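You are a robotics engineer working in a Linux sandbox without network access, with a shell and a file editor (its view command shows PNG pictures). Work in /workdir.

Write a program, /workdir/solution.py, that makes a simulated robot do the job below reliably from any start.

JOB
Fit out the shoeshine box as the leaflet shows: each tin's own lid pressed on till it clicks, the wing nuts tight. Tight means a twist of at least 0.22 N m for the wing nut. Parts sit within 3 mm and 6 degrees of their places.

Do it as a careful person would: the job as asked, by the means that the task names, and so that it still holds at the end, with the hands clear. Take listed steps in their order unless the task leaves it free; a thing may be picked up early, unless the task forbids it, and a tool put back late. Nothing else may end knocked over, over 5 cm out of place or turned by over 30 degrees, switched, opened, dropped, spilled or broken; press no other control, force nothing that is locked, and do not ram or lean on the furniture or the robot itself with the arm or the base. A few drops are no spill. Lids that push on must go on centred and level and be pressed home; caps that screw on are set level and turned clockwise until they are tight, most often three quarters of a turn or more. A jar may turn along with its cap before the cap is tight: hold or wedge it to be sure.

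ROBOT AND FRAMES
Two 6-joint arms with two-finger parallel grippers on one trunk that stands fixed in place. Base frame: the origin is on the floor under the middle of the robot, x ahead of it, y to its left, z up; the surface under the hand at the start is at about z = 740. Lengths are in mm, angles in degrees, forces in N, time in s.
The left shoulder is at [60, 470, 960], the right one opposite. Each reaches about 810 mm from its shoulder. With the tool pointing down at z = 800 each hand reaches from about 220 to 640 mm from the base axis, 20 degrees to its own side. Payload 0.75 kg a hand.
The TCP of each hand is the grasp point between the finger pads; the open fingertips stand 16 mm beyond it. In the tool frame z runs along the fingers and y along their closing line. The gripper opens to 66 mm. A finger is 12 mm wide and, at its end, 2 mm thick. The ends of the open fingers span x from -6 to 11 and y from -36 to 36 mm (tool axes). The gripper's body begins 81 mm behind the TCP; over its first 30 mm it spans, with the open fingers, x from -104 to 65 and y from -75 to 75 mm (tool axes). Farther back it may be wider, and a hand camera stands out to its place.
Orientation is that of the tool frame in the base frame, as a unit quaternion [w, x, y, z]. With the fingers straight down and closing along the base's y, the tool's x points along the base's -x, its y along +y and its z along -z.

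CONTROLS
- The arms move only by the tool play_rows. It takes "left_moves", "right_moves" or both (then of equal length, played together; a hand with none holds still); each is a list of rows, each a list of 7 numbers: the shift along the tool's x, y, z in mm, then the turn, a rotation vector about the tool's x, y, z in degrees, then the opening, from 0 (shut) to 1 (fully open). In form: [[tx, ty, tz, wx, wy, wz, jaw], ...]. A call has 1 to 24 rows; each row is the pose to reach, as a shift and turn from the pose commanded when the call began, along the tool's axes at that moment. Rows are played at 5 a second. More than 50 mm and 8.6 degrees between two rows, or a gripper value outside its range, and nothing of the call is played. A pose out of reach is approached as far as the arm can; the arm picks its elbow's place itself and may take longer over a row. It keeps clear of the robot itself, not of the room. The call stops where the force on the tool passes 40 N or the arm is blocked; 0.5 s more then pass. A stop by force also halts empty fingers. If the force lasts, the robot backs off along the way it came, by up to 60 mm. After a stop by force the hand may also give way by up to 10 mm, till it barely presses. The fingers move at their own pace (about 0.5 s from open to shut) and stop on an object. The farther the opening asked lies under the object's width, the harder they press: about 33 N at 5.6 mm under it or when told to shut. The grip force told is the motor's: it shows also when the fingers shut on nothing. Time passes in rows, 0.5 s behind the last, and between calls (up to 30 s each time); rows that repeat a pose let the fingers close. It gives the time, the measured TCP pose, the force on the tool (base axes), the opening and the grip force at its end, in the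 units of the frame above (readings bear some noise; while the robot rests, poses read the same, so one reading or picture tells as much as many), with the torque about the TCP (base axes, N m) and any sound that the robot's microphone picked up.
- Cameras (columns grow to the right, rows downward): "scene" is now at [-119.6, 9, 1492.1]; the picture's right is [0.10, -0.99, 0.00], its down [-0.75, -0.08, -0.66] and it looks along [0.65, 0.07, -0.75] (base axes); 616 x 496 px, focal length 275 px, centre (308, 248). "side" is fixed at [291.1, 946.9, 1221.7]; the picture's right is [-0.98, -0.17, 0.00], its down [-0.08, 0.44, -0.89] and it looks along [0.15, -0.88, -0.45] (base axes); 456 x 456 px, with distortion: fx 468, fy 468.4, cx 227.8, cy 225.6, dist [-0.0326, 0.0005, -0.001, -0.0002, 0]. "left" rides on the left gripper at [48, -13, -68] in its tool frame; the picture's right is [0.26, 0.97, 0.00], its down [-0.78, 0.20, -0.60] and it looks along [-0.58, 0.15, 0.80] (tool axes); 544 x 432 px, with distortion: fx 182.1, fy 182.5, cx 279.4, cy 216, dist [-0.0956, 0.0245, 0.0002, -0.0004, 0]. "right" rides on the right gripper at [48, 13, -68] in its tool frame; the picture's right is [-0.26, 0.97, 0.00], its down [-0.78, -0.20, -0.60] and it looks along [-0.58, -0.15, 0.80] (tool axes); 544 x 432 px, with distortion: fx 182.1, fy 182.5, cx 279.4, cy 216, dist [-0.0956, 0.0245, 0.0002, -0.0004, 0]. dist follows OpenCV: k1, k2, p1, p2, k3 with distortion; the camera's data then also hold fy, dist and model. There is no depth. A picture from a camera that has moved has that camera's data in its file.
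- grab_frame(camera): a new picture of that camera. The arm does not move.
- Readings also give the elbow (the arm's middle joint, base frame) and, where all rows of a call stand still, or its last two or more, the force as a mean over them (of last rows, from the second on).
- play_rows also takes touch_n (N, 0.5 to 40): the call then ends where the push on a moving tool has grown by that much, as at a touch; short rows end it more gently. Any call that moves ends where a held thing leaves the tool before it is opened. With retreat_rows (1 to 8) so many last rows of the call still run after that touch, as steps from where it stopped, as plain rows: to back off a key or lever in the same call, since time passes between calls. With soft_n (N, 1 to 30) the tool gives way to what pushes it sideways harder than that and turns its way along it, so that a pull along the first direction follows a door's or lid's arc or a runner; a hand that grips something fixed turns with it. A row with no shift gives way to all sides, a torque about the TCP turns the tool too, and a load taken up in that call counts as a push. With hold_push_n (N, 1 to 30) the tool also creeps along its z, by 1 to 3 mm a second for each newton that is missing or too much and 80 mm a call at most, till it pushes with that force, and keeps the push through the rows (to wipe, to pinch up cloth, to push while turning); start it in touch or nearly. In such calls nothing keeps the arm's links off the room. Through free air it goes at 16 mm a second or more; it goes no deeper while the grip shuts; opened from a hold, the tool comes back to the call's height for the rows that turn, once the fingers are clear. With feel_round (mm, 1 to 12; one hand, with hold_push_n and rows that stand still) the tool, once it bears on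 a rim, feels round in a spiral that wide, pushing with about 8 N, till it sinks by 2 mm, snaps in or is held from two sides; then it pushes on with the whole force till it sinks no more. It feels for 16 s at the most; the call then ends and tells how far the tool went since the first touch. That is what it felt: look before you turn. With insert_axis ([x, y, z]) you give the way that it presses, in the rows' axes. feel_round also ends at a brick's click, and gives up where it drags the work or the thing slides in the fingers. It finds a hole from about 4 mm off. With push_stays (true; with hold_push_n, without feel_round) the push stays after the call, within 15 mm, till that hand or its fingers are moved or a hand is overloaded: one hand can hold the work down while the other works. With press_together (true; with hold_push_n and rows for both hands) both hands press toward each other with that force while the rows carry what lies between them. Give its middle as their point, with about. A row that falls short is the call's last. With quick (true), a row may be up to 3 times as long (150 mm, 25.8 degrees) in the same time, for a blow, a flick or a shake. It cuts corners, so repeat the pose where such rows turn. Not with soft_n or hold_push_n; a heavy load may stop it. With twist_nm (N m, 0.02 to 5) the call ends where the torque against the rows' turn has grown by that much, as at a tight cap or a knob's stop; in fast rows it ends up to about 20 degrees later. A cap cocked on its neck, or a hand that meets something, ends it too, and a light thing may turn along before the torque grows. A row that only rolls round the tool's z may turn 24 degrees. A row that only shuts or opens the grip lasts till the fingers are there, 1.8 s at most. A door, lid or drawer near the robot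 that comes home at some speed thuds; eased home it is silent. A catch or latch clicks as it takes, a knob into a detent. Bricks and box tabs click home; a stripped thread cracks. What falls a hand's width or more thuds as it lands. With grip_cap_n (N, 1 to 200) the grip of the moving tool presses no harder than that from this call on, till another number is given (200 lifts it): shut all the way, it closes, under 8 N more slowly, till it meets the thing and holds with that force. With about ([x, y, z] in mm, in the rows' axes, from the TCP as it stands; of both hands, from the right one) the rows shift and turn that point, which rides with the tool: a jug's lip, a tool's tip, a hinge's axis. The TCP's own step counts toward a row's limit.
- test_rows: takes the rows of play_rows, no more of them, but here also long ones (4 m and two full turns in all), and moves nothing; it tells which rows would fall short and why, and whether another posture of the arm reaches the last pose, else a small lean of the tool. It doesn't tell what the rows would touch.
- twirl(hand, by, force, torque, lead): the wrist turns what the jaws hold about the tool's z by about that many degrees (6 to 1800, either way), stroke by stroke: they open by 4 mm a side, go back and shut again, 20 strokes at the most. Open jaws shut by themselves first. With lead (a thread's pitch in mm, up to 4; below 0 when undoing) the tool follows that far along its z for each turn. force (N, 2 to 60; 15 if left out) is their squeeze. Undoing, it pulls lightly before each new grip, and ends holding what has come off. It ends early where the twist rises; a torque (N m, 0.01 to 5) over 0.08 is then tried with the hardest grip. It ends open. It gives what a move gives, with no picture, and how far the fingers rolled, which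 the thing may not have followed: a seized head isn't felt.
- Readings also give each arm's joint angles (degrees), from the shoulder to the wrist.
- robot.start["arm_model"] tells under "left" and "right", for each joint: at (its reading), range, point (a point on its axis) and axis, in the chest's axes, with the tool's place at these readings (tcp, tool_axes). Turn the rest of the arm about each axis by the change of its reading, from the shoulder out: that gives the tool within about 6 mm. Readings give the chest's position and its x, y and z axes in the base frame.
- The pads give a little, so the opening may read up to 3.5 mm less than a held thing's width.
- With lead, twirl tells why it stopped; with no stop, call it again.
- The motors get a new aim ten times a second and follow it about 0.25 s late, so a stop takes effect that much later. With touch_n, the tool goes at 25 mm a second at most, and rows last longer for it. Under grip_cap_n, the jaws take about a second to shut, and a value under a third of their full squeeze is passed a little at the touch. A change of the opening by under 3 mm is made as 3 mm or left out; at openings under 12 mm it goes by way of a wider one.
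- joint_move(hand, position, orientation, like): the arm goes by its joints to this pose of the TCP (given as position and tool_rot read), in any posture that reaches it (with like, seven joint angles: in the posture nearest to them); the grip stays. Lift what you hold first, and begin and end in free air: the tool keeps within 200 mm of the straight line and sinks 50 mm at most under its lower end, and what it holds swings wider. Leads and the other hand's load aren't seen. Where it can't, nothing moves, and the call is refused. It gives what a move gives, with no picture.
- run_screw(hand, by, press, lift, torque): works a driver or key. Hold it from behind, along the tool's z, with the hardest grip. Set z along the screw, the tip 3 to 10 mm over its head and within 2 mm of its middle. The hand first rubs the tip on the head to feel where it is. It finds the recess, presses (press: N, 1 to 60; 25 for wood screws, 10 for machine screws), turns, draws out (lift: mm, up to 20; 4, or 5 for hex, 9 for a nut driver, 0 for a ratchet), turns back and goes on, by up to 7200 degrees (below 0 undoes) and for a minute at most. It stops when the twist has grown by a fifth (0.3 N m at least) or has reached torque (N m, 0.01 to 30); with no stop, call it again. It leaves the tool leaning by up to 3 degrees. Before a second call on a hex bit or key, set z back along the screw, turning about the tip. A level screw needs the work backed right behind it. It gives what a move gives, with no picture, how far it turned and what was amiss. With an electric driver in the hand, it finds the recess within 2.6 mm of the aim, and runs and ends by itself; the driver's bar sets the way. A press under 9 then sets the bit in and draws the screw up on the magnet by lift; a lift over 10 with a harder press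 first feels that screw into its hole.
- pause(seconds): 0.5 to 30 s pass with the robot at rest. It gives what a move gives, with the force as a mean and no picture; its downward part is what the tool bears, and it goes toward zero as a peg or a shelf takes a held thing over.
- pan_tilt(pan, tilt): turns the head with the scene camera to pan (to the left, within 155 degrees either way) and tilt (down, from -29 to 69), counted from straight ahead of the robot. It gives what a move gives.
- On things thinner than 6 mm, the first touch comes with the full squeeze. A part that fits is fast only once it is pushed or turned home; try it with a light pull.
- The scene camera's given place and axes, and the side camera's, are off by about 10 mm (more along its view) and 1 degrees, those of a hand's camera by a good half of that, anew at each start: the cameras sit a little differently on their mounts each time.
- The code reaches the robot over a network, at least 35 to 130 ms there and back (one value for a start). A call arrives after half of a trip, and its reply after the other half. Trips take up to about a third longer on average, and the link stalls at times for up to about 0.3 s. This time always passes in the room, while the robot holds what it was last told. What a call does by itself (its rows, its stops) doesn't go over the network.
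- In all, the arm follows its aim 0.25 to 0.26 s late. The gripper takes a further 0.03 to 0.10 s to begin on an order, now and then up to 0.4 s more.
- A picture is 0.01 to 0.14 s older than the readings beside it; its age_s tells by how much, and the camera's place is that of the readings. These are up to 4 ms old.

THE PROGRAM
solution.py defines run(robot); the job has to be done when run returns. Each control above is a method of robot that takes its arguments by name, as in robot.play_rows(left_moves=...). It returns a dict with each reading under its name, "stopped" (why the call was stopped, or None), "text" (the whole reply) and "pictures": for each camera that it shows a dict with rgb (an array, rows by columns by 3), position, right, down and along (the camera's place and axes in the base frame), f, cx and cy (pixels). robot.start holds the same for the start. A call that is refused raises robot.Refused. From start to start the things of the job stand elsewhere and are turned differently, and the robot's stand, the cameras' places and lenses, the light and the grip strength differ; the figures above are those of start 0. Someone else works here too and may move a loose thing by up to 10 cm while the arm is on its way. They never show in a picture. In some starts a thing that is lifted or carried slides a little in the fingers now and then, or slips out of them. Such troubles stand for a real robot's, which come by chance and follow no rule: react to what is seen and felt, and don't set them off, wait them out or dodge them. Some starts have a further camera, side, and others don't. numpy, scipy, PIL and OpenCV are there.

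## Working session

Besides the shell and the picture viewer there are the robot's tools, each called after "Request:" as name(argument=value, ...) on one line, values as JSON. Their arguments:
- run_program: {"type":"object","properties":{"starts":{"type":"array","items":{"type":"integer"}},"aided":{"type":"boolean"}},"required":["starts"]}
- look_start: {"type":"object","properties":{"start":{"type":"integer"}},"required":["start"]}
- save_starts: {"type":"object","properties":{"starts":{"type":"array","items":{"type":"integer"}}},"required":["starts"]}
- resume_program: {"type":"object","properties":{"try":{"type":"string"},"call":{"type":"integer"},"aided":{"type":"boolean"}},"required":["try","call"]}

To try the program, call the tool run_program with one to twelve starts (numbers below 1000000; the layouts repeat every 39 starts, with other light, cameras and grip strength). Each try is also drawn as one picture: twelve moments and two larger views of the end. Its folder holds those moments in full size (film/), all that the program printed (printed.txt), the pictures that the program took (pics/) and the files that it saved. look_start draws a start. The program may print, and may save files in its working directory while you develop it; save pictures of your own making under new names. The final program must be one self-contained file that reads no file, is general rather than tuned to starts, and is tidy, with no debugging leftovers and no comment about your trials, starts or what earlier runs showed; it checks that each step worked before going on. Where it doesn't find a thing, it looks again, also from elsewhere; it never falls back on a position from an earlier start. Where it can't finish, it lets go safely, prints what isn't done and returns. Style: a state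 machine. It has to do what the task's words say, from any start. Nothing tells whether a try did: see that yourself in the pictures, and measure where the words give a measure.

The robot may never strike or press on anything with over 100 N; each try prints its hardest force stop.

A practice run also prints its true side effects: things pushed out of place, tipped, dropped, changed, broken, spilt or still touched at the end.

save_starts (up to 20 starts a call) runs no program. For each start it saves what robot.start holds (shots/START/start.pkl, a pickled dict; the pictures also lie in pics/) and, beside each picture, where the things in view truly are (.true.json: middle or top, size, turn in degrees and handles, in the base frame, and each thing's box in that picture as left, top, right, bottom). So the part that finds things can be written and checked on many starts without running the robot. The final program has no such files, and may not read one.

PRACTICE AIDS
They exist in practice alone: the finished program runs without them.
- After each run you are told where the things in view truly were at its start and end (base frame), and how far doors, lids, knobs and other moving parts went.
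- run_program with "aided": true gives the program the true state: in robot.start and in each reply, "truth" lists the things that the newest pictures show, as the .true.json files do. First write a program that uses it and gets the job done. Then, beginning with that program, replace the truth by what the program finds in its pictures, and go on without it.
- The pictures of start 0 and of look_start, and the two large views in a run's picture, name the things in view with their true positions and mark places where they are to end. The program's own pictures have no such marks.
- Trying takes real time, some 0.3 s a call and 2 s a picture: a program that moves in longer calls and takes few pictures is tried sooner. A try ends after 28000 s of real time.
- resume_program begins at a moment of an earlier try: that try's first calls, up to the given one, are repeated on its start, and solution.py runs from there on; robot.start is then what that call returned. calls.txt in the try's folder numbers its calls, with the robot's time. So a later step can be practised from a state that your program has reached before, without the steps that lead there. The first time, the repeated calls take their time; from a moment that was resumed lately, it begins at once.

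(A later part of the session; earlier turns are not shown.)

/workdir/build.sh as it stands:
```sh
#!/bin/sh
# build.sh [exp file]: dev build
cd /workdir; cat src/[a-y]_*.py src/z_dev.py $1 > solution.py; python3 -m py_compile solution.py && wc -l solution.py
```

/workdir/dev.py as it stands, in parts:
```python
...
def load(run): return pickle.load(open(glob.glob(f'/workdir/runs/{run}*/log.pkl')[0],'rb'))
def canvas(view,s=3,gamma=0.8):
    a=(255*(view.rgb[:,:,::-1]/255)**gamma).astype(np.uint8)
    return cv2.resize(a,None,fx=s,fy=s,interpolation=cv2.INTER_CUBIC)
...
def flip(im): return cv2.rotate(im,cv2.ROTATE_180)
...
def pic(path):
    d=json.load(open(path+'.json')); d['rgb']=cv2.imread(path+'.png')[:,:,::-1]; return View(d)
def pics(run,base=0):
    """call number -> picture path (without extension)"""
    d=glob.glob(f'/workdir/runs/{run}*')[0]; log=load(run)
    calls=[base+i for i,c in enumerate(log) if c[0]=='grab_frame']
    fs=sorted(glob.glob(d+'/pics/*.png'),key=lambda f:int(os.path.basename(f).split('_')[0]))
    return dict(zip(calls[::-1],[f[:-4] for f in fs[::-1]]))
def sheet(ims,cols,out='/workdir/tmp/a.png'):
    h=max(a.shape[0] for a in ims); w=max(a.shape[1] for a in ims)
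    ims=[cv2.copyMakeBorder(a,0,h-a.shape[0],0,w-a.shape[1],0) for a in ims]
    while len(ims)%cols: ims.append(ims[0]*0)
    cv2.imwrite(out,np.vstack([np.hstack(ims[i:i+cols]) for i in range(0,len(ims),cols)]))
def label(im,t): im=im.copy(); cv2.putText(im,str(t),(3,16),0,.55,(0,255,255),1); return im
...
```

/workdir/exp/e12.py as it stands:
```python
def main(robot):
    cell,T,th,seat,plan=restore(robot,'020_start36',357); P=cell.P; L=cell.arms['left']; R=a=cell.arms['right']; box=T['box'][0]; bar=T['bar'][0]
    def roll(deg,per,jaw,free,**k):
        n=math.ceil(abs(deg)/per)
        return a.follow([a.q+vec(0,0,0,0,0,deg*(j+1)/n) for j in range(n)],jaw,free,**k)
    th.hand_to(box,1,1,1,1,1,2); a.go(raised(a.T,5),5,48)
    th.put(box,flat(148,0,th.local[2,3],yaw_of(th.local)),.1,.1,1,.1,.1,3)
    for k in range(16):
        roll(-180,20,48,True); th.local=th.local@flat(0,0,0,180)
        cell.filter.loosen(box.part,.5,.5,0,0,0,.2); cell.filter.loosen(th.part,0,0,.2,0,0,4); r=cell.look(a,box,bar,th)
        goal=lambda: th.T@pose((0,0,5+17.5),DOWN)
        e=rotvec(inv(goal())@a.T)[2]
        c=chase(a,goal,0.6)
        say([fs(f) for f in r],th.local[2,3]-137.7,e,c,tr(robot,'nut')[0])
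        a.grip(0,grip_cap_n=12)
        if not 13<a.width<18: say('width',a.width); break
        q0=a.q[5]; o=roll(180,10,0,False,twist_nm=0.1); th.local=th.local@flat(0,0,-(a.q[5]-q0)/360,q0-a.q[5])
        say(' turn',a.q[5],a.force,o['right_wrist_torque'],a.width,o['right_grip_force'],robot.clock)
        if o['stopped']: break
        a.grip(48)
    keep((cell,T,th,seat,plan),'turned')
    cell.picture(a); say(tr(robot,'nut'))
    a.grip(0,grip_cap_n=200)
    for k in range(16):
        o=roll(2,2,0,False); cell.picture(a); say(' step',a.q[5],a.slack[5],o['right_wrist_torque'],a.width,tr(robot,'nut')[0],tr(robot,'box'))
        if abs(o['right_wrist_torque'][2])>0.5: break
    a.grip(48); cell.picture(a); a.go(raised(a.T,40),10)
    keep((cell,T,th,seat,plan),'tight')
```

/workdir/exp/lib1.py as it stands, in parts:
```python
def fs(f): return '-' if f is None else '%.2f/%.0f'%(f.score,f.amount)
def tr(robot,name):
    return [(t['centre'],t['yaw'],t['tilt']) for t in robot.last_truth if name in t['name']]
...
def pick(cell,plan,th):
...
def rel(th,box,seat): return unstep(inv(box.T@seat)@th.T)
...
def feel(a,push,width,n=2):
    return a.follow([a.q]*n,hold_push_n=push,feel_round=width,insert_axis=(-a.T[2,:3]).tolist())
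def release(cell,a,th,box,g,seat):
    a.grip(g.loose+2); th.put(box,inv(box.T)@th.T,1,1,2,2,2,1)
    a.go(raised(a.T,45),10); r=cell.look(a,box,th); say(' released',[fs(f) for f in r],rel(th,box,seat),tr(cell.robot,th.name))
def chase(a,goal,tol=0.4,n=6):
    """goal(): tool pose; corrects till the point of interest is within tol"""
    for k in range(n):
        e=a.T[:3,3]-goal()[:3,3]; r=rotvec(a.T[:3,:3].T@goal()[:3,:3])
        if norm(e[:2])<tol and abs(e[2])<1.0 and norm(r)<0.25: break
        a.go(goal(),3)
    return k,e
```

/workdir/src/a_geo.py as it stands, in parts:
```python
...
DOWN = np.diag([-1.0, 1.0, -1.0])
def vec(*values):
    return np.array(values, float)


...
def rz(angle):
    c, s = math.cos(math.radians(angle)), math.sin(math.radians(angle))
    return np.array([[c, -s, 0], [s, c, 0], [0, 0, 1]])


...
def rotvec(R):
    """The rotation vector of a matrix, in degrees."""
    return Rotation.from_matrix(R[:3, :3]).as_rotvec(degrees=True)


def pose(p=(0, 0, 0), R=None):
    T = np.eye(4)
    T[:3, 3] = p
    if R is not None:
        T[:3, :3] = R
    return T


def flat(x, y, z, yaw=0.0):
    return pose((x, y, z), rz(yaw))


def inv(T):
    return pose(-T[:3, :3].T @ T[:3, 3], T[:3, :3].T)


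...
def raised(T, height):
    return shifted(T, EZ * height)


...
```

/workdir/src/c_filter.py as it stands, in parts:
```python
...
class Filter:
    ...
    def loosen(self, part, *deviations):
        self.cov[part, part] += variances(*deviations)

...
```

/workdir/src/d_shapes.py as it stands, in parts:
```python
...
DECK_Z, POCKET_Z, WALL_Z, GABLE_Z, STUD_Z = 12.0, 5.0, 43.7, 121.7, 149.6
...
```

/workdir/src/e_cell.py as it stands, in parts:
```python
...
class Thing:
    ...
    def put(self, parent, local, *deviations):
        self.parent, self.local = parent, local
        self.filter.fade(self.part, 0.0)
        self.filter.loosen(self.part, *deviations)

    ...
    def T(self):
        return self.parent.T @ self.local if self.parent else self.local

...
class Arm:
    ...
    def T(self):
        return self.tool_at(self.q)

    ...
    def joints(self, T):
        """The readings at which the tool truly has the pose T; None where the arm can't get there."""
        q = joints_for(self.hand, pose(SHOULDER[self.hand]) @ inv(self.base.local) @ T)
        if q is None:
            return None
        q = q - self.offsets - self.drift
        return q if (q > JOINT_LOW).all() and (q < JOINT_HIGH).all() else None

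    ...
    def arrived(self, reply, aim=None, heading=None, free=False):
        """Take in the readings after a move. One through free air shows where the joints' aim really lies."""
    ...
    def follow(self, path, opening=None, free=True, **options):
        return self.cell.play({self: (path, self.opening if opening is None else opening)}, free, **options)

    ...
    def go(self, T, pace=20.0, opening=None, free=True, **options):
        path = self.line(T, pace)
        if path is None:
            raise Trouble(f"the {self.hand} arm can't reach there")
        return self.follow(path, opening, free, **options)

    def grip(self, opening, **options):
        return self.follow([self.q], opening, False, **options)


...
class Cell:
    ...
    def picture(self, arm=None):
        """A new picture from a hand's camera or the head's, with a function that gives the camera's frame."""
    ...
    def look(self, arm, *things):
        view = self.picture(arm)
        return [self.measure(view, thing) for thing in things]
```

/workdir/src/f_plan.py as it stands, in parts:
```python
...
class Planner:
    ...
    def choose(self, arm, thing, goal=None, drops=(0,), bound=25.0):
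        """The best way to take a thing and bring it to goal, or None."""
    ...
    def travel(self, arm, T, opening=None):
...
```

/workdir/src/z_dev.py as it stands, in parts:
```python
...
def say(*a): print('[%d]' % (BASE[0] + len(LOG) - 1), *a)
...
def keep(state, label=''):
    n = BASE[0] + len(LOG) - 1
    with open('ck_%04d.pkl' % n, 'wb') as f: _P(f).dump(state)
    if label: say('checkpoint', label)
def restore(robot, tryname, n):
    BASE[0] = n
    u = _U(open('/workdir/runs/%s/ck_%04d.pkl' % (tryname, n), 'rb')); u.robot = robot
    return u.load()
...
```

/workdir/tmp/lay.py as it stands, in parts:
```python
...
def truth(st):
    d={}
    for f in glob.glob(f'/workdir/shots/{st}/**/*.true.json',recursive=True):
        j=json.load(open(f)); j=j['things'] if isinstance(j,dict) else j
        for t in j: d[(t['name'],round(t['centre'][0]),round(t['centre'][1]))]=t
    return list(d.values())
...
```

```bash
cd /workdir && ./py - <<'E'
from dev import *
P=pics('022',357); print(sorted(P)[:14])
sheet([label(flip(canvas(pic(P[n]),4,0.6)[4*110:4*230,4*220:4*340]),n) for n in sorted(P)[:11:3]+[438,441] if n in P],3)
log=load('022')
for i,c in enumerate(log[:86]):
    o=c[2]
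    if c[0]=='play_rows' and (i<24 or i>72): print(357+i,len(c[1]['right_moves']),np.array(o['right_position']),o['right_joint angles'][-1],o['right_gripper_width'],o['right_grip_force'],np.array(o['right_wrist_force']))
E
```

```text
[360, 371, 382, 390, 398, 409, 417, 428, 438, 441, 444, 446, 448, 450]
358 1 [ 505.  -156.3  899.8] 153.0 48.0 0.0 [-4.4 -3.9 -3.1]
359 9 [ 505.5 -156.2  902.4] -26.6 48.0 0.1 [-0.2 -1.6 -0.3]
361 2 [ 504.6 -154.9  902.1] -29.1 48.0 0.1 [ 8.4  5.5 -0.5]
362 2 [ 503.7 -157.9  901.5] -29.4 48.0 0.0 [11.2  8.8 -1.4]
363 2 [ 504.8 -157.3  905.7] -29.4 48.0 0.0 [ 7.4  4.7 -1.6]
364 1 [ 504.7 -157.   906.1] -29.3 48.0 0.1 [-5.8 -4.6 -0.1]
365 1 [ 503.7 -156.3  903.7] -29.2 48.0 0.0 [ 9.2  6.  -1.6]
366 1 [ 503.6 -156.   903.9] -29.2 48.0 0.0 [-0.8 -0.3  1. ]
367 1 [ 505.1 -155.3  904.4] -29.2 15.4 9.7 [-9.3 -5.6  0.2]
368 18 [ 504.6 -157.7  904.2] 150.3 14.1 10.4 [-2.5 -1.5  2.4]
369 1 [ 504.7 -157.7  904.7] 150.8 48.3 0.0 [-10.   -7.2  -1.5]
370 9 [ 505.7 -157.6  905. ] -29.1 48.3 0.0 [-3.2 -3.6  0.3]
372 2 [ 506.  -157.4  904.8] -34.1 48.3 0.1 [-10.   -7.7  -2.2]
373 1 [ 505.5 -155.7  905.8] -34.0 48.3 0.1 [-11.7  -7.6  -3. ]
374 1 [ 504.3 -156.   904.6] -33.9 48.3 0.0 [13.2  9.2 -0.5]
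375 1 [ 505.7 -155.   904.3] -33.9 48.3 0.1 [-10.1  -8.2  -2.2]
376 1 [ 506.1 -155.3  903.4] -33.9 48.3 0.2 [10.2  8.4 -1.5]
377 1 [ 505.4 -155.8  905.2] -33.9 48.3 0.1 [12.4 10.3  0. ]
378 1 [ 505.2 -156.   905.5] -34.2 14.1 10.0 [14.1 11.  -0.2]
379 18 [ 504.8 -157.2  906.4] 145.0 13.4 10.6 [-4.  -3.3 -0.2]
380 1 [ 504.8 -157.1  906.7] 145.6 48.3 0.0 [ 0.6  0.8 -2.3]
430 1 [ 506.4 -155.6  901. ] -65.7 48.3 0.1 [-8.4 -5.5  0.2]
431 1 [ 505.5 -155.3  900.8] -65.7 48.3 0.1 [13.5  9.9  0.3]
432 1 [ 505.3 -155.6  901. ] -65.4 48.3 0.0 [-5.8 -5.6 -1. ]
433 1 [ 506.5 -155.4  901.5] -65.4 48.3 0.0 [-9.2 -7.9 -1.5]
434 1 [ 506.3 -155.5  901.1] -65.3 14.7 9.9 [-10.4  -7.3  -1.1]
435 18 [ 507.9 -157.8  900.8] 114.3 14.4 10.0 [1.8 1.  2.5]
436 1 [ 507.8 -157.3  900.8] 114.4 48.3 0.0 [-2.5 -2.6 -0.9]
437 9 [ 507.9 -157.5  899.4] -65.3 48.3 0.1 [6.9 4.9 1.1]
439 2 [ 507.6 -155.5  901.6] -70.2 48.3 0.1 [ 0.6  1.6 -4.4]
440 1 [ 507.5 -153.4  906.4] -70.2 0.0 17.0 [-0.2 -0.5 -3. ]
442 1 [ 507.6 -153.4  906.7] -70.2 0.0 16.9 [-1.3 -1.2 -1.9]
```

View /workdir/tmp/a.png

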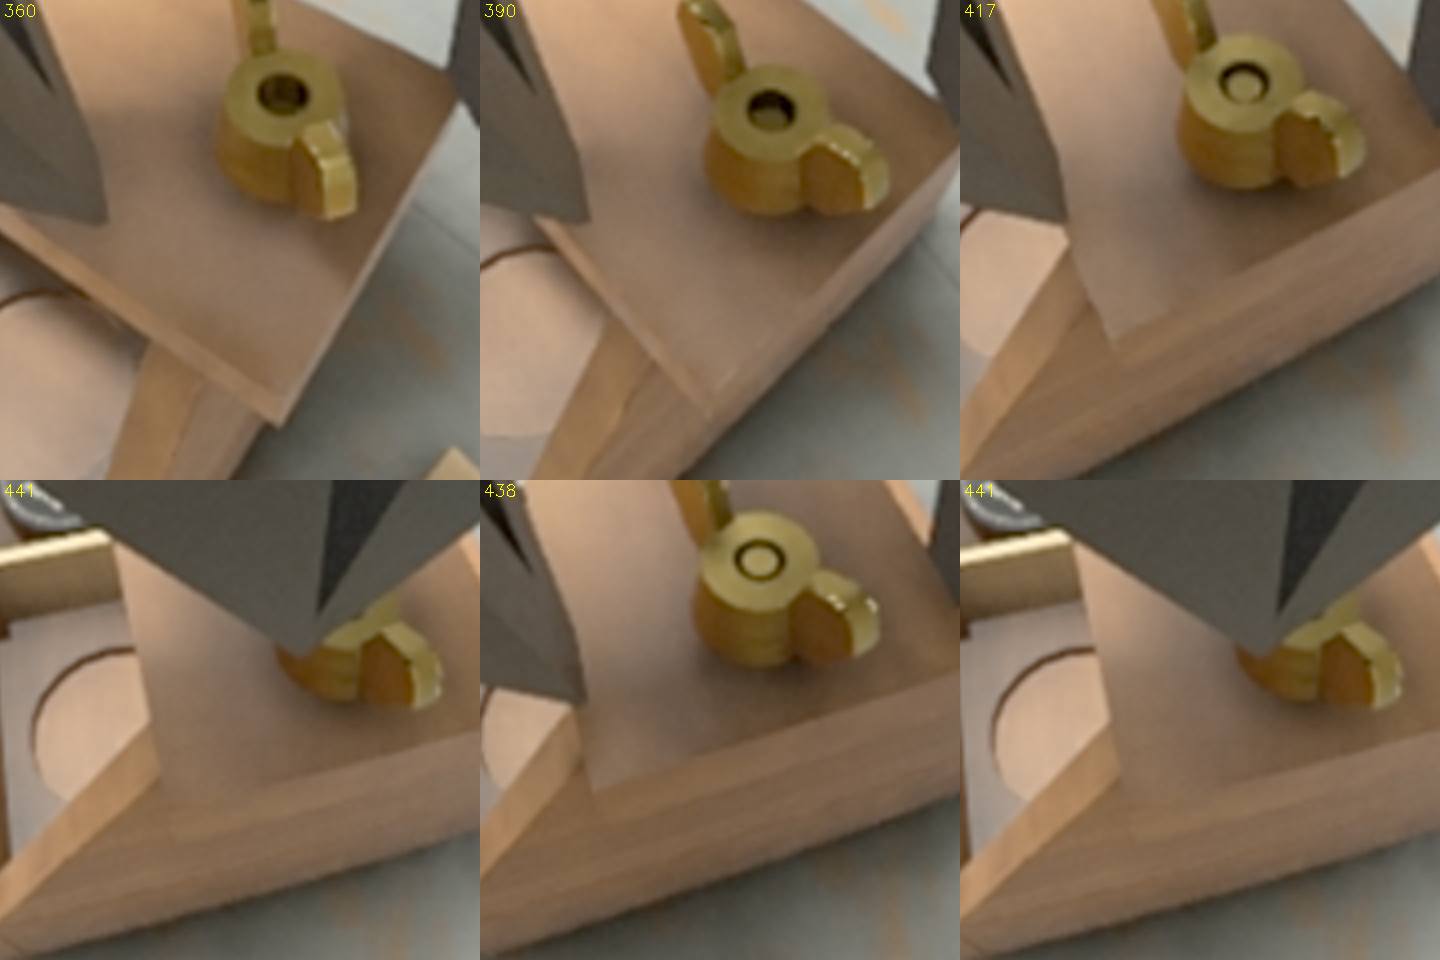

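```bash
cd /workdir && python3 - <<'E'
s=open('exp/e12.py').read()
s=s.replace("roll(-180,20,48,True); th.local=th.local@flat(0,0,0,180)","roll(-180 if k else -270,20,50,True); th.local=th.local@flat(0,0,0,180 if k else 0)")
s=s.replace("0,0,.2,0,0,4)","0,0,.2,0,0,10)").replace("goal=lambda: th.T@pose((0,0,5+17.5),DOWN)","goal=lambda: th.T@pose((0,0,6+16),rz(-90)@DOWN)")
s=s.replace("c=chase(a,goal,0.6)","c=chase(a,goal,0.8,3)").replace("13<a.width<18","32<a.width<38").replace("grip_cap_n=12","grip_cap_n=7")
s=s.replace("say('width',a.width); break","say('width',a.width); return").replace("a.grip(48)","a.grip(50)")
open('exp/e12.py','w').write(s)
E
./build.sh "exp/lib1.py exp/e12.py"
```

```text
1371 solution.py
```

Request:
resume_program(try="020_start36", call=357, aided=true)

```text
start 36: the program ran to its end; ended at 817 s after 121 calls; force stops 0; side effects: none; picture: runs/023_start36/film.png
truly, at the start (base frame, mm): shoeshine box middle [470.0, -5.0, 815.0], turned -80.0 degrees; long divider middle [451.0, -223.0, 764.0], turned -2.0 degrees; short divider middle [449.0, -265.0, 764.0], turned -2.0 degrees; short divider middle [448.0, -307.0, 764.0], turned -2.0 degrees; small black polish tin middle [379.0, 315.0, 751.0], turned -66.0 degrees; small brown polish tin middle [507.0, 215.0, 751.0], turned 48.0 degrees; small neutral polish tin middle [522.0, 357.0, 751.0], turned -41.0 degrees; blue-capped bottle middle [602.0, 310.0, 784.0], turned -179.0 degrees; red-capped bottle middle [621.0, 56.0, 784.0], turned -19.0 degrees; round dauber middle [527.0, -479.0, 782.0], turned 22.0 degrees; round dauber middle [719.0, -403.0, 782.0], turned 73.0 degrees; footrest bar middle [285.0, -14.0, 748.0], turned -92.0 degrees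; rubber-topped foot pad middle [395.0, -400.0, 760.0], turned 0.0 degrees; black tin lid middle [520.0, 446.0, 745.0], turned -95.0 degrees; brown tin lid middle [331.0, 215.0, 745.0], turned -179.0 degrees; neutral tin lid middle [269.0, 361.0, 745.0], turned -102.0 degrees
truly, at the end (base frame, mm): shoeshine box middle [472.0, -11.0, 815.0], turned -80.0 degrees; long divider middle [472.0, -11.0, 770.0], turned 100.0 degrees; short divider middle [480.0, -57.0, 770.0], turned 10.0 degrees; short divider middle [464.0, 35.0, 770.0], turned -170.0 degrees; small black polish tin middle [432.0, -16.0, 756.0], turned -148.0 degrees; small neutral polish tin middle [522.0, 357.0, 751.0], turned -41.0 degrees; blue-capped bottle middle [494.0, 89.0, 789.0], turned -119.0 degrees; red-capped bottle middle [621.0, 56.0, 784.0], turned -19.0 degrees; round dauber middle [507.0, 17.0, 787.0], turned 34.0 degrees; round dauber middle [496.0, -39.0, 783.0], turned 146.0 degrees; footrest bar middle [472.0, -10.0, 870.0], turned -80.0 degrees; rubber-topped foot pad middle [395.0, -400.0, 760.0], turned 0.0 degrees; black tin lid middle [432.0, -16.0, 764.0], turned 142.0 degrees; brown tin lid middle [419.0, 76.0, 764.0], turned 159.0 degrees; neutral tin lid middle [269.0, 361.0, 745.0], turned -102.0 degrees; wing nut middle [497.0, -156.0, 888.0], turned -51.0 degrees
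8232381 [-2.9 -2.  -1.1] [0.13, -0.11, -0.06] 25.0 2.9 798.5
[441] checkpoint turned
[442] [([497.0, -158.0, 888.0], -60.0, 0)]
[445]  step 42.31454256803705 0.13140501075060484 [-0.33, 0.18, -0.04] 21.1 ([497.0, -158.0, 888.0], -60.0, 0) [([472.0, -12.0, 815.0], -80.0, 0)]
[447]  step 44.120467849110206 0.3140747189268396 [-0.09, -0.23, -0.08] 20.8 ([497.0, -158.0, 888.0], -59.0, 0) [([472.0, -12.0, 815.0], -80.0, 0)]
[449]  step 45.61417053989667 0.626297309213534 [0.06, -0.25, 0.06] 12.8 ([497.0, -156.0, 888.0], -36.0, 0) [([472.0, -10.0, 815.0], -80.0, 0)]
[451]  step 46.805166256813806 0.9290042830828611 [-0.1, 0.22, 0.03] 12.8 ([497.0, -156.0, 888.0], -38.0, 0) [([472.0, -10.0, 815.0], -80.0, 0)]
[453]  step 48.04413383586148 0.881032420952323 [-0.11, 0.21, 0.05] 12.8 ([497.0, -156.0, 888.0], -39.0, 0) [([472.0, -10.0, 815.0], -80.0, 0)]
[455]  step 49.20911817164406 0.9550156642174201 [-0.09, 0.19, 0.04] 12.8 ([497.0, -156.0, 888.0], -40.0, 0) [([472.0, -10.0, 815.0], -80.0, 0)]
[457]  step 50.409120311123985 0.9199978605200698 [-0.12, 0.27, 0.03] 12.8 ([497.0, -156.0, 888.0], -41.0, 0) [([472.0, -10.0, 815.0], -80.0, 0)]
[459]  step 51.63493883223884 0.8941814788851445 [-0.14, 0.25, 0.03] 12.8 ([498.0, -156.0, 888.0], -42.0, 0) [([472.0, -10.0, 815.0], -80.0, 0)]
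[461]  step 52.62115314112276 1.1337856911160742 [0.02, -0.19, 0.05] 12.8 ([498.0, -156.0, 888.0], -43.0, 0) [([472.0, -10.0, 815.0], -80.0, 0)]
[463]  step 53.89065914162295 0.8504939994998111 [-0.17, 0.28, 0.04] 12.8 ([498.0, -156.0, 888.0], -44.0, 0) [([473.0, -10.0, 815.0], -80.0, 0)]
[465]  step 55.17512773173138 0.8355314098915656 [0.23, -0.22, 0.04] 12.8 ([497.0, -156.0, 888.0], -46.0, 0) [([472.0, -11.0, 815.0], -80.0, 0)]
[467]  step 56.36035254697007 0.9347751847613068 [-0.09, 0.23, 0.03] 12.8 ([497.0, -156.0, 888.0], -47.0, 0) [([472.0, -11.0, 815.0], -80.0, 0)]
[469]  step 57.55746224783042 0.9228902991396453 [-0.14, 0.21, 0.06] 12.8 ([497.0, -156.0, 888.0], -48.0, 0) [([472.0, -11.0, 815.0], -80.0, 0)]
[471]  step 58.772328590391545 0.9051336574388742 [-0.07, 0.21, 0.03] 12.8 ([497.0, -156.0, 888.0], -49.0, 0) [([472.0, -11.0, 815.0], -80.0, 0)]
[473]  step 59.84774215257409 1.0445864378174505 [-0.1, 0.27, 0.05] 12.8 ([497.0, -156.0, 888.0], -50.0, 0) [([472.0, -11.0, 815.0], -80.0, 0)]
[475]  step 60.84881845870927 1.1189236938648222 [-0.11, 0.23, 0.01] 12.8 ([497.0, -156.0, 888.0], -51.0, 0) [([472.0, -11.0, 815.0], -80.0, 0)]
[478] checkpoint tight
calls 122 real 185 cpu 2
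```

```bash
cd /workdir && cut -c1-170 runs/023_start36/printed.txt | head -26
```

```text
[363] ['0.86/158', '0.54/46', '0.78/65'] 6.302409999737932 3.2750412031207823 (2, array([ 0.82, -0.31, -0.55])) ([503.0, -155.0, 893.0], 62.0, 0)
[365]  turn 59.97233356162158 [3.4 0.5 0. ] [0.14, -0.15, 0.08] 35.2 4.6 662.7
[371] ['0.86/197', '0.58/53', '0.79/63'] 5.768698700988381 1.9411126285705154 (2, array([-0.13, -0.13, -0.4 ])) ([503.0, -155.0, 893.0], -115.0, 0)
[373]  turn 57.83445480348832 [-8.4 -4.7 -7. ] [0.04, -0.25, 0.06] 35.5 7.1 676.6
[379] ['0.86/207', '0.55/52', '0.82/62'] 5.290872996099381 3.1251970286421544 (2, array([-0.2 , -1.01, -1.04])) ([501.0, -156.0, 892.0], 68.0, 0)
[381]  turn 54.34987318879318 [ 0.  -0.3  2.8] [0.07, -0.25, 0.09] 35.2 7.0 691.1
[386] ['0.84/199', '0.79/52', '0.81/65'] 4.875131257436749 2.2071634797578668 (2, array([-0.29, -0.29,  0.19])) ([501.0, -155.0, 892.0], -110.0, 0)
[388]  turn 51.462145228291824 [ 2.7  1.6 -0.7] [0.05, -0.17, 0.05] 35.2 7.0 703.1
[394] ['0.84/194', '0.70/54', '0.79/62'] 4.339957973333924 1.098597066678605 (2, array([ 0.72, -0.69, -0.04])) ([500.0, -156.0, 891.0], 72.0, 0)
[396]  turn 50.22898913376384 [3.  1.3 0. ] [0.13, -0.23, 0.06] 35.2 7.1 715.5
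[401] ['0.82/203', '0.75/59', '0.80/63'] 3.8929026380436653 1.1790370326182493 (2, array([-0.09, -0.07,  0.52])) ([499.0, -156.0, 891.0], -107.0, 0)
[403]  turn 48.95987953544347 [2.6 1.8 3.4] [0.02, 0.21, 0.04] 35.2 7.2 728.2
[409] ['0.83/206', '0.71/57', '0.78/65'] 3.414080245758555 0.701568698156514 (2, array([-0.85,  0.25,  0.62])) ([499.0, -156.0, 890.0], 74.0, 0)
[411]  turn 48.485910897448996 [6.2 5.7 2.3] [-0.12, 0.19, 0.06] 32.6 5.5 742.7
[417] ['0.82/212', '0.74/60', '0.80/66'] 2.9216774213510632 3.366014807457762 (2, array([-0.7 , -1.45, -0.16])) ([498.0, -157.0, 890.0], -102.0, 0)
[419]  turn 45.08030651468309 [-1.4 -2.1  0.3] [0.01, 0.03, 0.06] 34.9 6.4 757.6
[425] ['0.79/226', '0.76/69', '0.81/65'] 2.435704340292574 2.627625565379681 (2, array([-0.42, -0.23,  1.53])) ([500.0, -156.0, 889.0], 80.0, 0)
[427]  turn 42.19741695658795 [-7.3 -7.   1. ] [0.0, -0.08, 0.08] 34.9 6.6 769.9
[433] ['0.80/237', '0.85/85', '0.83/66'] 1.9708242219440706 0.8670808097786772 (2, array([-0.24,  0.76,  0.01])) ([500.0, -156.0, 889.0], -98.0, 0)
[435]  turn 41.32309595608053 [-7.8 -6.9  0.6] [0.14, -0.16, 0.07] 35.2 6.8 784.5
[439] ['0.81/242', '0.87/94', '0.80/61'] 1.5840043138031774 1.3145596507949968 (1, array([0.12, 0.62, 0.89])) ([498.0, -156.0, 888.0], 83.0, 0)
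[441]    !! play_rows stopped in row 18 (right hand): the held thing left the tool; the commanded pose is now the measured one ['stopped in row 18 (right hand): the held 
[441]  turn 40.26211328232381 [-2.9 -2.  -1.1] [0.13, -0.11, -0.06] 25.0 2.9 798.5
[441] checkpoint turned
[442] [([497.0, -158.0, 888.0], -60.0, 0)]
[445]  step 42.31454256803705 0.13140501075060484 [-0.33, 0.18, -0.04] 21.1 ([497.0, -158.0, 888.0], -60.0, 0) [([472.0, -12.0, 815.0], -80.0, 0)]
```

```bash
cd /workdir && cat > exp/e13.py <<'E'
def main(robot):
    cell,T,th,seat,plan=restore(robot,'023_start36',478); P=cell.P; L=cell.arms['left']; R=a=cell.arms['right']; box=T['box'][0]; bar=T['bar'][0]
    def roll(deg,per,jaw,free,**k):
        n=math.ceil(abs(deg)/per)
        return a.follow([a.q+vec(0,0,0,0,0,deg*(j+1)/n) for j in range(n)],jaw,free,**k)
    th.put(box,flat(148,0,138,-51+80),.1,.1,.5,.1,.1,10); cell.filter.loosen(box.part,2,2,0,0,0,1)
    r=cell.look(a,box,bar,th)
    goal=lambda: th.T@pose((0,0,6+16),rz(-90)@DOWN)
    if abs(rotvec(inv(goal())@a.T)[2])>90: th.local=th.local@flat(0,0,0,180)
    a.go(raised(goal(),15),10,50); r=cell.look(a,box,bar,th); chase(a,goal,0.8,3); r=cell.look(a,box,bar,th);chase(a,goal,0.8,3)
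    a.grip(0,grip_cap_n=200); say(a.width)
    for k in range(22):
        o=robot.play_rows(right_moves=[[0,0,0,0,0,2,0]]); a.arrived(o); cell.picture(a); say(' step %.1f'%a.q[5],o['right_wrist_torque'],a.width,o['right_grip_force'],tr(robot,'nut')[0],tr(robot,'box'))
        if abs(o['right_wrist_torque'][2])>0.45: break
    a.grip(50); cell.picture(a); say(tr(robot,'nut')); a.go(raised(a.T,40),10)
    keep((cell,T),'tight')
    th=T['pad'][0]; slot=flat(0,0,GABLE_Z+4); th.put(None,flat(395,-400,748,0),2,2,1,.1,.1,1)
    plan=P.choose(a,th,box.T@slot); seat=slot@plan.place.twin
    pick(cell,plan,th); cell.filter.loosen(box.part,2,2,0,0,0,1)
    tool=lambda h: raised(box.T@seat@inv(th.local),h)
    P.travel(a,tool(45)); r=cell.look(a,box,bar,th); say(' hover',[fs(f) for f in r],rel(th,box,seat))
    a.go(tool(24),6); r=cell.look(a,box,bar,th); say(' hover',[fs(f) for f in r],rel(th,box,seat))
    say(chase(a,lambda:tool(16))); r=cell.look(a,box,bar,th); say(' hover',[fs(f) for f in r],rel(th,box,seat),a.force,tr(robot,th.name))
    keep((cell,T,th,seat,plan))
    for k in range(2):
        o=feel(a,6,3); cell.filter.loosen(th.part,.3,.3,.5,.5,3,.5)
        r=cell.look(a,box,bar,th); say(' felt',[fs(f) for f in r],rel(th,box,seat),a.force,tr(robot,th.name),robot.clock)
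        if rel(th,box,seat)[2]<3: break
    release(cell,a,th,box,plan.grasp,seat)
    keep((cell,T),'placed')
E
./build.sh "exp/lib1.py exp/e13.py"; ./py - <<'E'
from lay import *
for st in range(39):
    for t in truth(st):
        if 'pad' in t['name']: print(st,t['centre'],t['yaw'],t['tilt'],t['foot_top_z'],t['size'],end=' | ')
E
```

```text
1373 solution.pyTraceback (most recent call last):
  File "<stdin>", line 1, in <module>
ModuleNotFoundError: No module named 'lay'
```

Request:
resume_program(try="023_start36", call=478, aided=true)

```text
start 36: the program ran to its end; ended at 887 s after 82 calls; force stops 0; side effects: none; picture: runs/024_start36/film.png
truly, at the start (base frame, mm): shoeshine box middle [470.0, -5.0, 815.0], turned -80.0 degrees; long divider middle [451.0, -223.0, 764.0], turned -2.0 degrees; short divider middle [449.0, -265.0, 764.0], turned -2.0 degrees; short divider middle [448.0, -307.0, 764.0], turned -2.0 degrees; small black polish tin middle [379.0, 315.0, 751.0], turned -66.0 degrees; small brown polish tin middle [507.0, 215.0, 751.0], turned 48.0 degrees; small neutral polish tin middle [522.0, 357.0, 751.0], turned -41.0 degrees; blue-capped bottle middle [602.0, 310.0, 784.0], turned -179.0 degrees; red-capped bottle middle [621.0, 56.0, 784.0], turned -19.0 degrees; round dauber middle [527.0, -479.0, 782.0], turned 22.0 degrees; round dauber middle [719.0, -403.0, 782.0], turned 73.0 degrees; footrest bar middle [285.0, -14.0, 748.0], turned -92.0 degrees; rubber-topped foot pad middle [395.0, -400.0, 760.0], turned 0.0 degrees; black tin lid middle [520.0, 446.0, 745.0], turned -95.0 degrees; brown tin lid middle [331.0, 215.0, 745.0], turned -179.0 degrees; neutral tin lid middle [269.0, 361.0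, 745.0], turned -102.0 degrees
truly, at the end (base frame, mm): shoeshine box middle [472.0, -12.0, 815.0], turned -80.0 degrees; long divider middle [471.0, -12.0, 770.0], turned 100.0 degrees; short divider middle [479.0, -58.0, 770.0], turned 10.0 degrees; short divider middle [464.0, 34.0, 770.0], turned -170.0 degrees; small neutral polish tin middle [522.0, 357.0, 751.0], turned -41.0 degrees; blue-capped bottle middle [494.0, 88.0, 789.0], turned -119.0 degrees; red-capped bottle middle [621.0, 56.0, 784.0], turned -19.0 degrees; round dauber middle [507.0, 15.0, 787.0], turned 34.0 degrees; round dauber middle [495.0, -41.0, 782.0], turned 146.0 degrees; footrest bar middle [472.0, -11.0, 870.0], turned -80.0 degrees; rubber-topped foot pad middle [471.0, -12.0, 878.0], turned -80.0 degrees; black tin lid middle [432.0, -17.0, 764.0], turned 142.0 degrees; brown tin lid middle [419.0, 75.0, 764.0], turned 159.0 degrees; neutral tin lid middle [269.0, 361.0, 745.0], turned -102.0 degrees; wing nut middle [497.0, -158.0, 888.0], turned -77.0 degrees; wing nut middle [679.0, -308.0, 750.0], turned 57.0 degrees
] 34.6 27.2 ([497.0, -157.0, 888.0], -73.0, 0) [([472.0, -11.0, 815.0], -80.0, 0)]
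[515]  step 18.1 [-0.14, 0.03, 0.33] 34.6 27.1 ([497.0, -157.0, 888.0], -74.0, 0) [([472.0, -11.0, 815.0], -80.0, 0)]
[517]  step 20.6 [-0.08, 0.02, 0.31] 34.6 27.1 ([497.0, -157.0, 888.0], -75.0, 0) [([472.0, -11.0, 815.0], -80.0, 0)]
[519]  step 22.1 [-0.18, 0.01, 0.41] 34.6 26.6 ([497.0, -157.0, 888.0], -75.0, 0) [([472.0, -11.0, 815.0], -80.0, 0)]
[521]  step 24.5 [-0.14, -0.02, 0.33] 34.2 26.2 ([497.0, -157.0, 888.0], -76.0, 0) [([472.0, -11.0, 815.0], -80.0, 0)]
[523]  step 26.3 [-0.17, 0.05, 0.33] 34.6 26.7 ([497.0, -157.0, 888.0], -76.0, 0) [([472.0, -11.0, 815.0], -80.0, 0)]
[525]  step 29.0 [-0.24, 0.16, 0.24] 34.2 26.3 ([497.0, -157.0, 888.0], -77.0, 0) [([472.0, -11.0, 815.0], -80.0, 0)]
[527]  step 31.0 [-0.16, 0.05, 0.21] 34.2 26.4 ([497.0, -157.0, 888.0], -77.0, 0) [([472.0, -11.0, 815.0], -80.0, 0)]
[529]  step 33.0 [-0.2, 0.09, 0.23] 34.2 26.1 ([497.0, -157.0, 888.0], -77.0, 0) [([472.0, -11.0, 815.0], -80.0, 0)]
[531]  step 35.6 [0.17, -0.16, 0.17] 33.9 25.0 ([497.0, -157.0, 888.0], -77.0, 0) [([472.0, -11.0, 815.0], -80.0, 0)]
[533]  step 37.9 [-0.2, 0.08, 0.09] 33.0 23.7 ([497.0, -157.0, 888.0], -76.0, 0) [([472.0, -11.0, 815.0], -80.0, 0)]
[535] [([497.0, -157.0, 888.0], -76.0, 0)]
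[536] checkpoint tight
[544] pick rubber-topped foot pad right lean -30 0.78/58 0.78/58 0.84/57 err [ 0.46 -0.37 -1.69  0.   -0.2   0.32] w 55.0 55.0 inhand [ 0.2  -1.45 -0.26 -1.03  0.12 -0.02]
[546]  hover ['0.87/117', '0.92/28', '0.81/58'] [-1.88 -1.17 45.44  0.68 -0.32 -0.11]
[548]  hover ['0.89/120', '0.88/30', '0.79/58'] [ 1.31  1.64 20.82 -0.15 -0.13 -0.01]
[554] (5, array([-0.14,  0.13, -1.08]))
[555]  hover ['0.90/122', '0.89/30', '0.79/58'] [-0.48  0.69 18.    0.02 -0.07 -0.05] [ 7.9  5.4 -2.7] [([473.0, -10.0, 897.0], -80.0, 0)]
[556]    !! play_rows stopped in row 2 (right hand): it sank and bears again, or is held from two sides; the commanded pose is now the measured one ['the right tool went since the first touch: [-4.5, -4.0, -11.3]', 'stopped in row 2 (right hand): it sank and bears again, or is held from two sides; the commanded pose is now the measured one']
[557]  felt ['0.84/178', '0.82/29', '0.84/58'] [-0.17  0.11  0.6   2.71 -0.12  0.01] [-1.8 -2.4  0.7] [([471.0, -12.0, 880.0], -80.0, 3)] 883.6
[560]  released ['0.88/318', '0.83/58'] [-0.18  0.36 -1.28  1.29  0.21 -0.  ] [([471.0, -12.0, 878.0], -80.0, 0)]
[560] checkpoint placed
calls 83 real 87 cpu 1
```

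```bash
cd /workdir && cut -c1-150 runs/024_start36/printed.txt | head -16
```

```text
[489] 34.6
[491]  step -4.1 [0.19, -0.17, 0.11] 34.6 27.5 ([497.0, -157.0, 888.0], -52.0, 0) [([472.0, -11.0, 815.0], -80.0, 0)]
[493]  step -2.2 [0.18, -0.17, 0.12] 34.6 26.8 ([497.0, -157.0, 888.0], -54.0, 0) [([472.0, -11.0, 815.0], -80.0, 0)]
[495]  step -0.2 [-0.32, 0.1, 0.11] 34.6 26.3 ([497.0, -157.0, 888.0], -56.0, 0) [([472.0, -11.0, 815.0], -80.0, 0)]
[497]  step 1.9 [0.21, -0.18, 0.06] 34.6 26.7 ([497.0, -157.0, 888.0], -58.0, 0) [([472.0, -11.0, 815.0], -80.0, 0)]
[499]  step 3.7 [-0.31, 0.09, 0.14] 34.6 27.5 ([497.0, -157.0, 888.0], -60.0, 0) [([472.0, -11.0, 815.0], -80.0, 0)]
[501]  step 5.8 [0.25, -0.17, 0.17] 34.6 27.1 ([497.0, -157.0, 888.0], -62.0, 0) [([472.0, -11.0, 815.0], -80.0, 0)]
[503]  step 7.2 [-0.24, 0.13, 0.18] 34.6 27.3 ([497.0, -157.0, 888.0], -64.0, 0) [([472.0, -11.0, 815.0], -80.0, 0)]
[505]  step 9.2 [0.21, -0.18, 0.21] 34.6 27.0 ([497.0, -157.0, 888.0], -66.0, 0) [([472.0, -11.0, 815.0], -80.0, 0)]
[507]  step 10.9 [-0.22, 0.09, 0.24] 34.6 26.9 ([497.0, -157.0, 888.0], -67.0, 0) [([472.0, -11.0, 815.0], -80.0, 0)]
[509]  step 13.0 [0.18, -0.16, 0.26] 34.6 27.0 ([497.0, -157.0, 888.0], -69.0, 0) [([472.0, -11.0, 815.0], -80.0, 0)]
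[511]  step 14.6 [-0.1, -0.06, 0.32] 34.6 27.0 ([497.0, -157.0, 888.0], -71.0, 0) [([472.0, -11.0, 815.0], -80.0, 0)]
[513]  step 16.5 [-0.24, 0.11, 0.35] 34.6 27.2 ([497.0, -157.0, 888.0], -73.0, 0) [([472.0, -11.0, 815.0], -80.0, 0)]
[515]  step 18.1 [-0.14, 0.03, 0.33] 34.6 27.1 ([497.0, -157.0, 888.0], -74.0, 0) [([472.0, -11.0, 815.0], -80.0, 0)]
[517]  step 20.6 [-0.08, 0.02, 0.31] 34.6 27.1 ([497.0, -157.0, 888.0], -75.0, 0) [([472.0, -11.0, 815.0], -80.0, 0)]
[519]  step 22.1 [-0.18, 0.01, 0.41] 34.6 26.6 ([497.0, -157.0, 888.0], -75.0, 0) [([472.0, -11.0, 815.0], -80.0, 0)]
```

```bash
cd /workdir
cat > exp/e14.py <<'E'
def main(robot):
    cell,T=restore(robot,'024_start36',536); P=cell.P; R=a=cell.arms['right']; box=T['box'][0]; bar=T['bar'][0]; th=cell.things[-1]
    th.put(box,flat(148,0,138,-76+80),.1,.1,.5,.1,.1,10); cell.filter.loosen(box.part,1,1,0,0,0,.5)
    r=cell.look(a,box,bar,th)
    goal=lambda: th.T@pose((0,0,6+16),rz(-20)@DOWN)@pose((-1,0,0))
    if a.joints(goal()) is None or a.joints(goal())[5]>20: th.local=th.local@flat(0,0,0,180)
    P.travel(a,raised(goal(),25),26); r=cell.look(a,box,bar,th); a.go(raised(goal(),8),5); chase(a,goal,0.8,3); r=cell.look(a,box,bar,th);chase(a,goal,0.8,3)
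    a.grip(18); say(a.width)
    for k in range(30):
        o=robot.play_rows(right_moves=[[0,0,0,0,0,3,18/66]]); a.arrived(o); cell.picture(a); say(' step %.1f'%a.q[5],o['right_wrist_torque'][2],a.width,o['right_grip_force'],tr(robot,'nut')[0][1],tr(robot,'box')[0])
        if abs(o['right_wrist_torque'][2])>1.1 or 'heard' in o: break
    a.grip(50); cell.picture(a); say(tr(robot,'nut')); a.go(raised(a.T,40),10)
E
./build.sh "exp/lib1.py exp/e14.py"
```

```text
1355 solution.py
```

Request:
resume_program(try="024_start36", call=536, aided=true)

```text
start 36: the program ran to its end; ended at 893 s after 71 calls; force stops 0; side effects: none; picture: runs/025_start36/film.png
truly, at the start (base frame, mm): shoeshine box middle [470.0, -5.0, 815.0], turned -80.0 degrees; long divider middle [451.0, -223.0, 764.0], turned -2.0 degrees; short divider middle [449.0, -265.0, 764.0], turned -2.0 degrees; short divider middle [448.0, -307.0, 764.0], turned -2.0 degrees; small black polish tin middle [379.0, 315.0, 751.0], turned -66.0 degrees; small brown polish tin middle [507.0, 215.0, 751.0], turned 48.0 degrees; small neutral polish tin middle [522.0, 357.0, 751.0], turned -41.0 degrees; blue-capped bottle middle [602.0, 310.0, 784.0], turned -179.0 degrees; red-capped bottle middle [621.0, 56.0, 784.0], turned -19.0 degrees; round dauber middle [527.0, -479.0, 782.0], turned 22.0 degrees; round dauber middle [719.0, -403.0, 782.0], turned 73.0 degrees; footrest bar middle [285.0, -14.0, 748.0], turned -92.0 degrees; rubber-topped foot pad middle [395.0, -400.0, 760.0], turned 0.0 degrees; black tin lid middle [520.0, 446.0, 745.0], turned -95.0 degrees; brown tin lid middle [331.0, 215.0, 745.0], turned -179.0 degrees; neutral tin lid middle [269.0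, 361.0, 745.0], turned -102.0 degrees
truly, at the end (base frame, mm): shoeshine box middle [550.0, -14.0, 815.0], turned -116.0 degrees; long divider middle [550.0, -14.0, 770.0], turned 64.0 degrees; short divider middle [529.0, -56.0, 770.0], turned -26.0 degrees; short divider middle [570.0, 28.0, 770.0], turned 154.0 degrees; small black polish tin middle [515.0, 5.0, 756.0], turned 176.0 degrees; small neutral polish tin middle [522.0, 357.0, 751.0], turned -41.0 degrees; blue-capped bottle middle [626.0, 54.0, 789.0], turned -155.0 degrees; red-capped bottle middle [688.0, 28.0, 784.0], turned -9.0 degrees; round dauber middle [552.0, -51.0, 782.0], turned 110.0 degrees; footrest bar middle [551.0, -13.0, 870.0], turned -116.0 degrees; rubber-topped foot pad middle [395.0, -400.0, 760.0], turned 0.0 degrees; black tin lid middle [515.0, 5.0, 764.0], turned 106.0 degrees; brown tin lid middle [558.0, 88.0, 764.0], turned 123.0 degrees; neutral tin lid middle [269.0, 361.0, 745.0], turned -102.0 degrees; wing nut middle [485.0, -147.0, 888.0], turned -132.0 degrees; wing nut middle [679.0, -308.0, 750.0], turned 57.0 degrees
[544] 18.2
[546]  step -48.0 -0.01 18.2 0.0 -76.0 ([473.0, -11.0, 815.0], -80.0, 0)
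[548]  step -45.0 0.0 18.2 0.1 -76.0 ([473.0, -11.0, 815.0], -80.0, 0)
[550]  step -42.0 0.01 18.2 0.1 -76.0 ([473.0, -11.0, 815.0], -80.0, 0)
[552]  step -39.2 -0.02 18.2 0.1 -76.0 ([473.0, -11.0, 815.0], -80.0, 0)
[554]  step -35.9 -0.01 18.2 0.1 -76.0 ([473.0, -11.0, 815.0], -80.0, 0)
[556]  step -33.0 0.01 18.2 1.0 -76.0 ([472.0, -11.0, 815.0], -80.0, 0)
[558]  step -30.0 -0.01 18.2 0.8 -76.0 ([472.0, -11.0, 815.0], -80.0, 0)
[560]  step -26.9 0.02 18.2 0.1 -83.0 ([472.0, -11.0, 815.0], -81.0, 0)
[562]  step -24.3 0.05 18.2 0.1 -83.0 ([472.0, -11.0, 815.0], -81.0, 0)
[564]  step -21.4 0.01 18.2 0.7 -83.0 ([472.0, -11.0, 815.0], -81.0, 0)
[566]  step -19.0 0.23 18.9 4.9 -83.0 ([472.0, -11.0, 815.0], -81.0, 0)
[568]  step -17.6 0.44 19.2 5.9 -84.0 ([472.0, -11.0, 815.0], -81.0, 0)
[570]  step -15.4 0.53 19.8 7.8 -84.0 ([471.0, -11.0, 815.0], -81.0, 0)
[572]  step -12.8 0.62 20.2 8.6 -86.0 ([470.0, -10.0, 815.0], -81.0, 0)
[574]  step -10.1 0.68 20.5 9.3 -89.0 ([470.0, -10.0, 815.0], -81.0, 0)
[576]  step -5.6 0.51 20.5 9.3 -93.0 ([477.0, -6.0, 815.0], -85.0, 0)
[578]  step -4.0 0.72 20.5 9.7 -94.0 ([477.0, -6.0, 815.0], -85.0, 0)
[580]  step 0.2 0.54 20.8 11.2 -98.0 ([481.0, -5.0, 816.0], -87.0, 0)
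[582]  step 3.2 0.48 20.8 10.7 -101.0 ([487.0, -3.0, 816.0], -89.0, 0)
[584]  step 5.8 0.53 20.8 11.3 -104.0 ([492.0, -3.0, 815.0], -91.0, 0)
[586]  step 9.0 0.54 20.8 11.3 -107.0 ([499.0, -2.0, 815.0], -94.0, 0)
[588]  step 12.2 0.51 20.8 11.1 -110.0 ([506.0, -2.0, 815.0], -97.0, 0)
[590]  step 16.0 0.43 20.8 10.6 -114.0 ([516.0, -3.0, 815.0], -101.0, 0)
[592]  step 16.7 0.75 20.8 10.6 -114.0 ([516.0, -3.0, 815.0], -101.0, 0)
[594]  step 20.4 0.61 20.8 10.9 -118.0 ([524.0, -4.0, 815.0], -104.0, 0)
[596]  step 23.1 0.65 21.1 11.8 -120.0 ([527.0, -5.0, 815.0], -106.0, 0)
[598]  step 26.1 0.63 21.1 11.5 -123.0 ([533.0, -7.0, 815.0], -109.0, 0)
[600]  step 29.1 0.66 21.1 11.6 -127.0 ([539.0, -9.0, 815.0], -111.0, 0)
[602]  step 31.9 0.67 21.1 11.8 -129.0 ([544.0, -11.0, 815.0], -114.0, 0)
[604]  step 35.0 0.63 21.1 11.8 -132.0 ([550.0, -14.0, 815.0], -116.0, 0)
[606] [([485.0, -147.0, 888.0], -132.0, 0), ([679.0, -308.0, 750.0], 57.0, 0)]
calls 72 real 56 cpu 1
```

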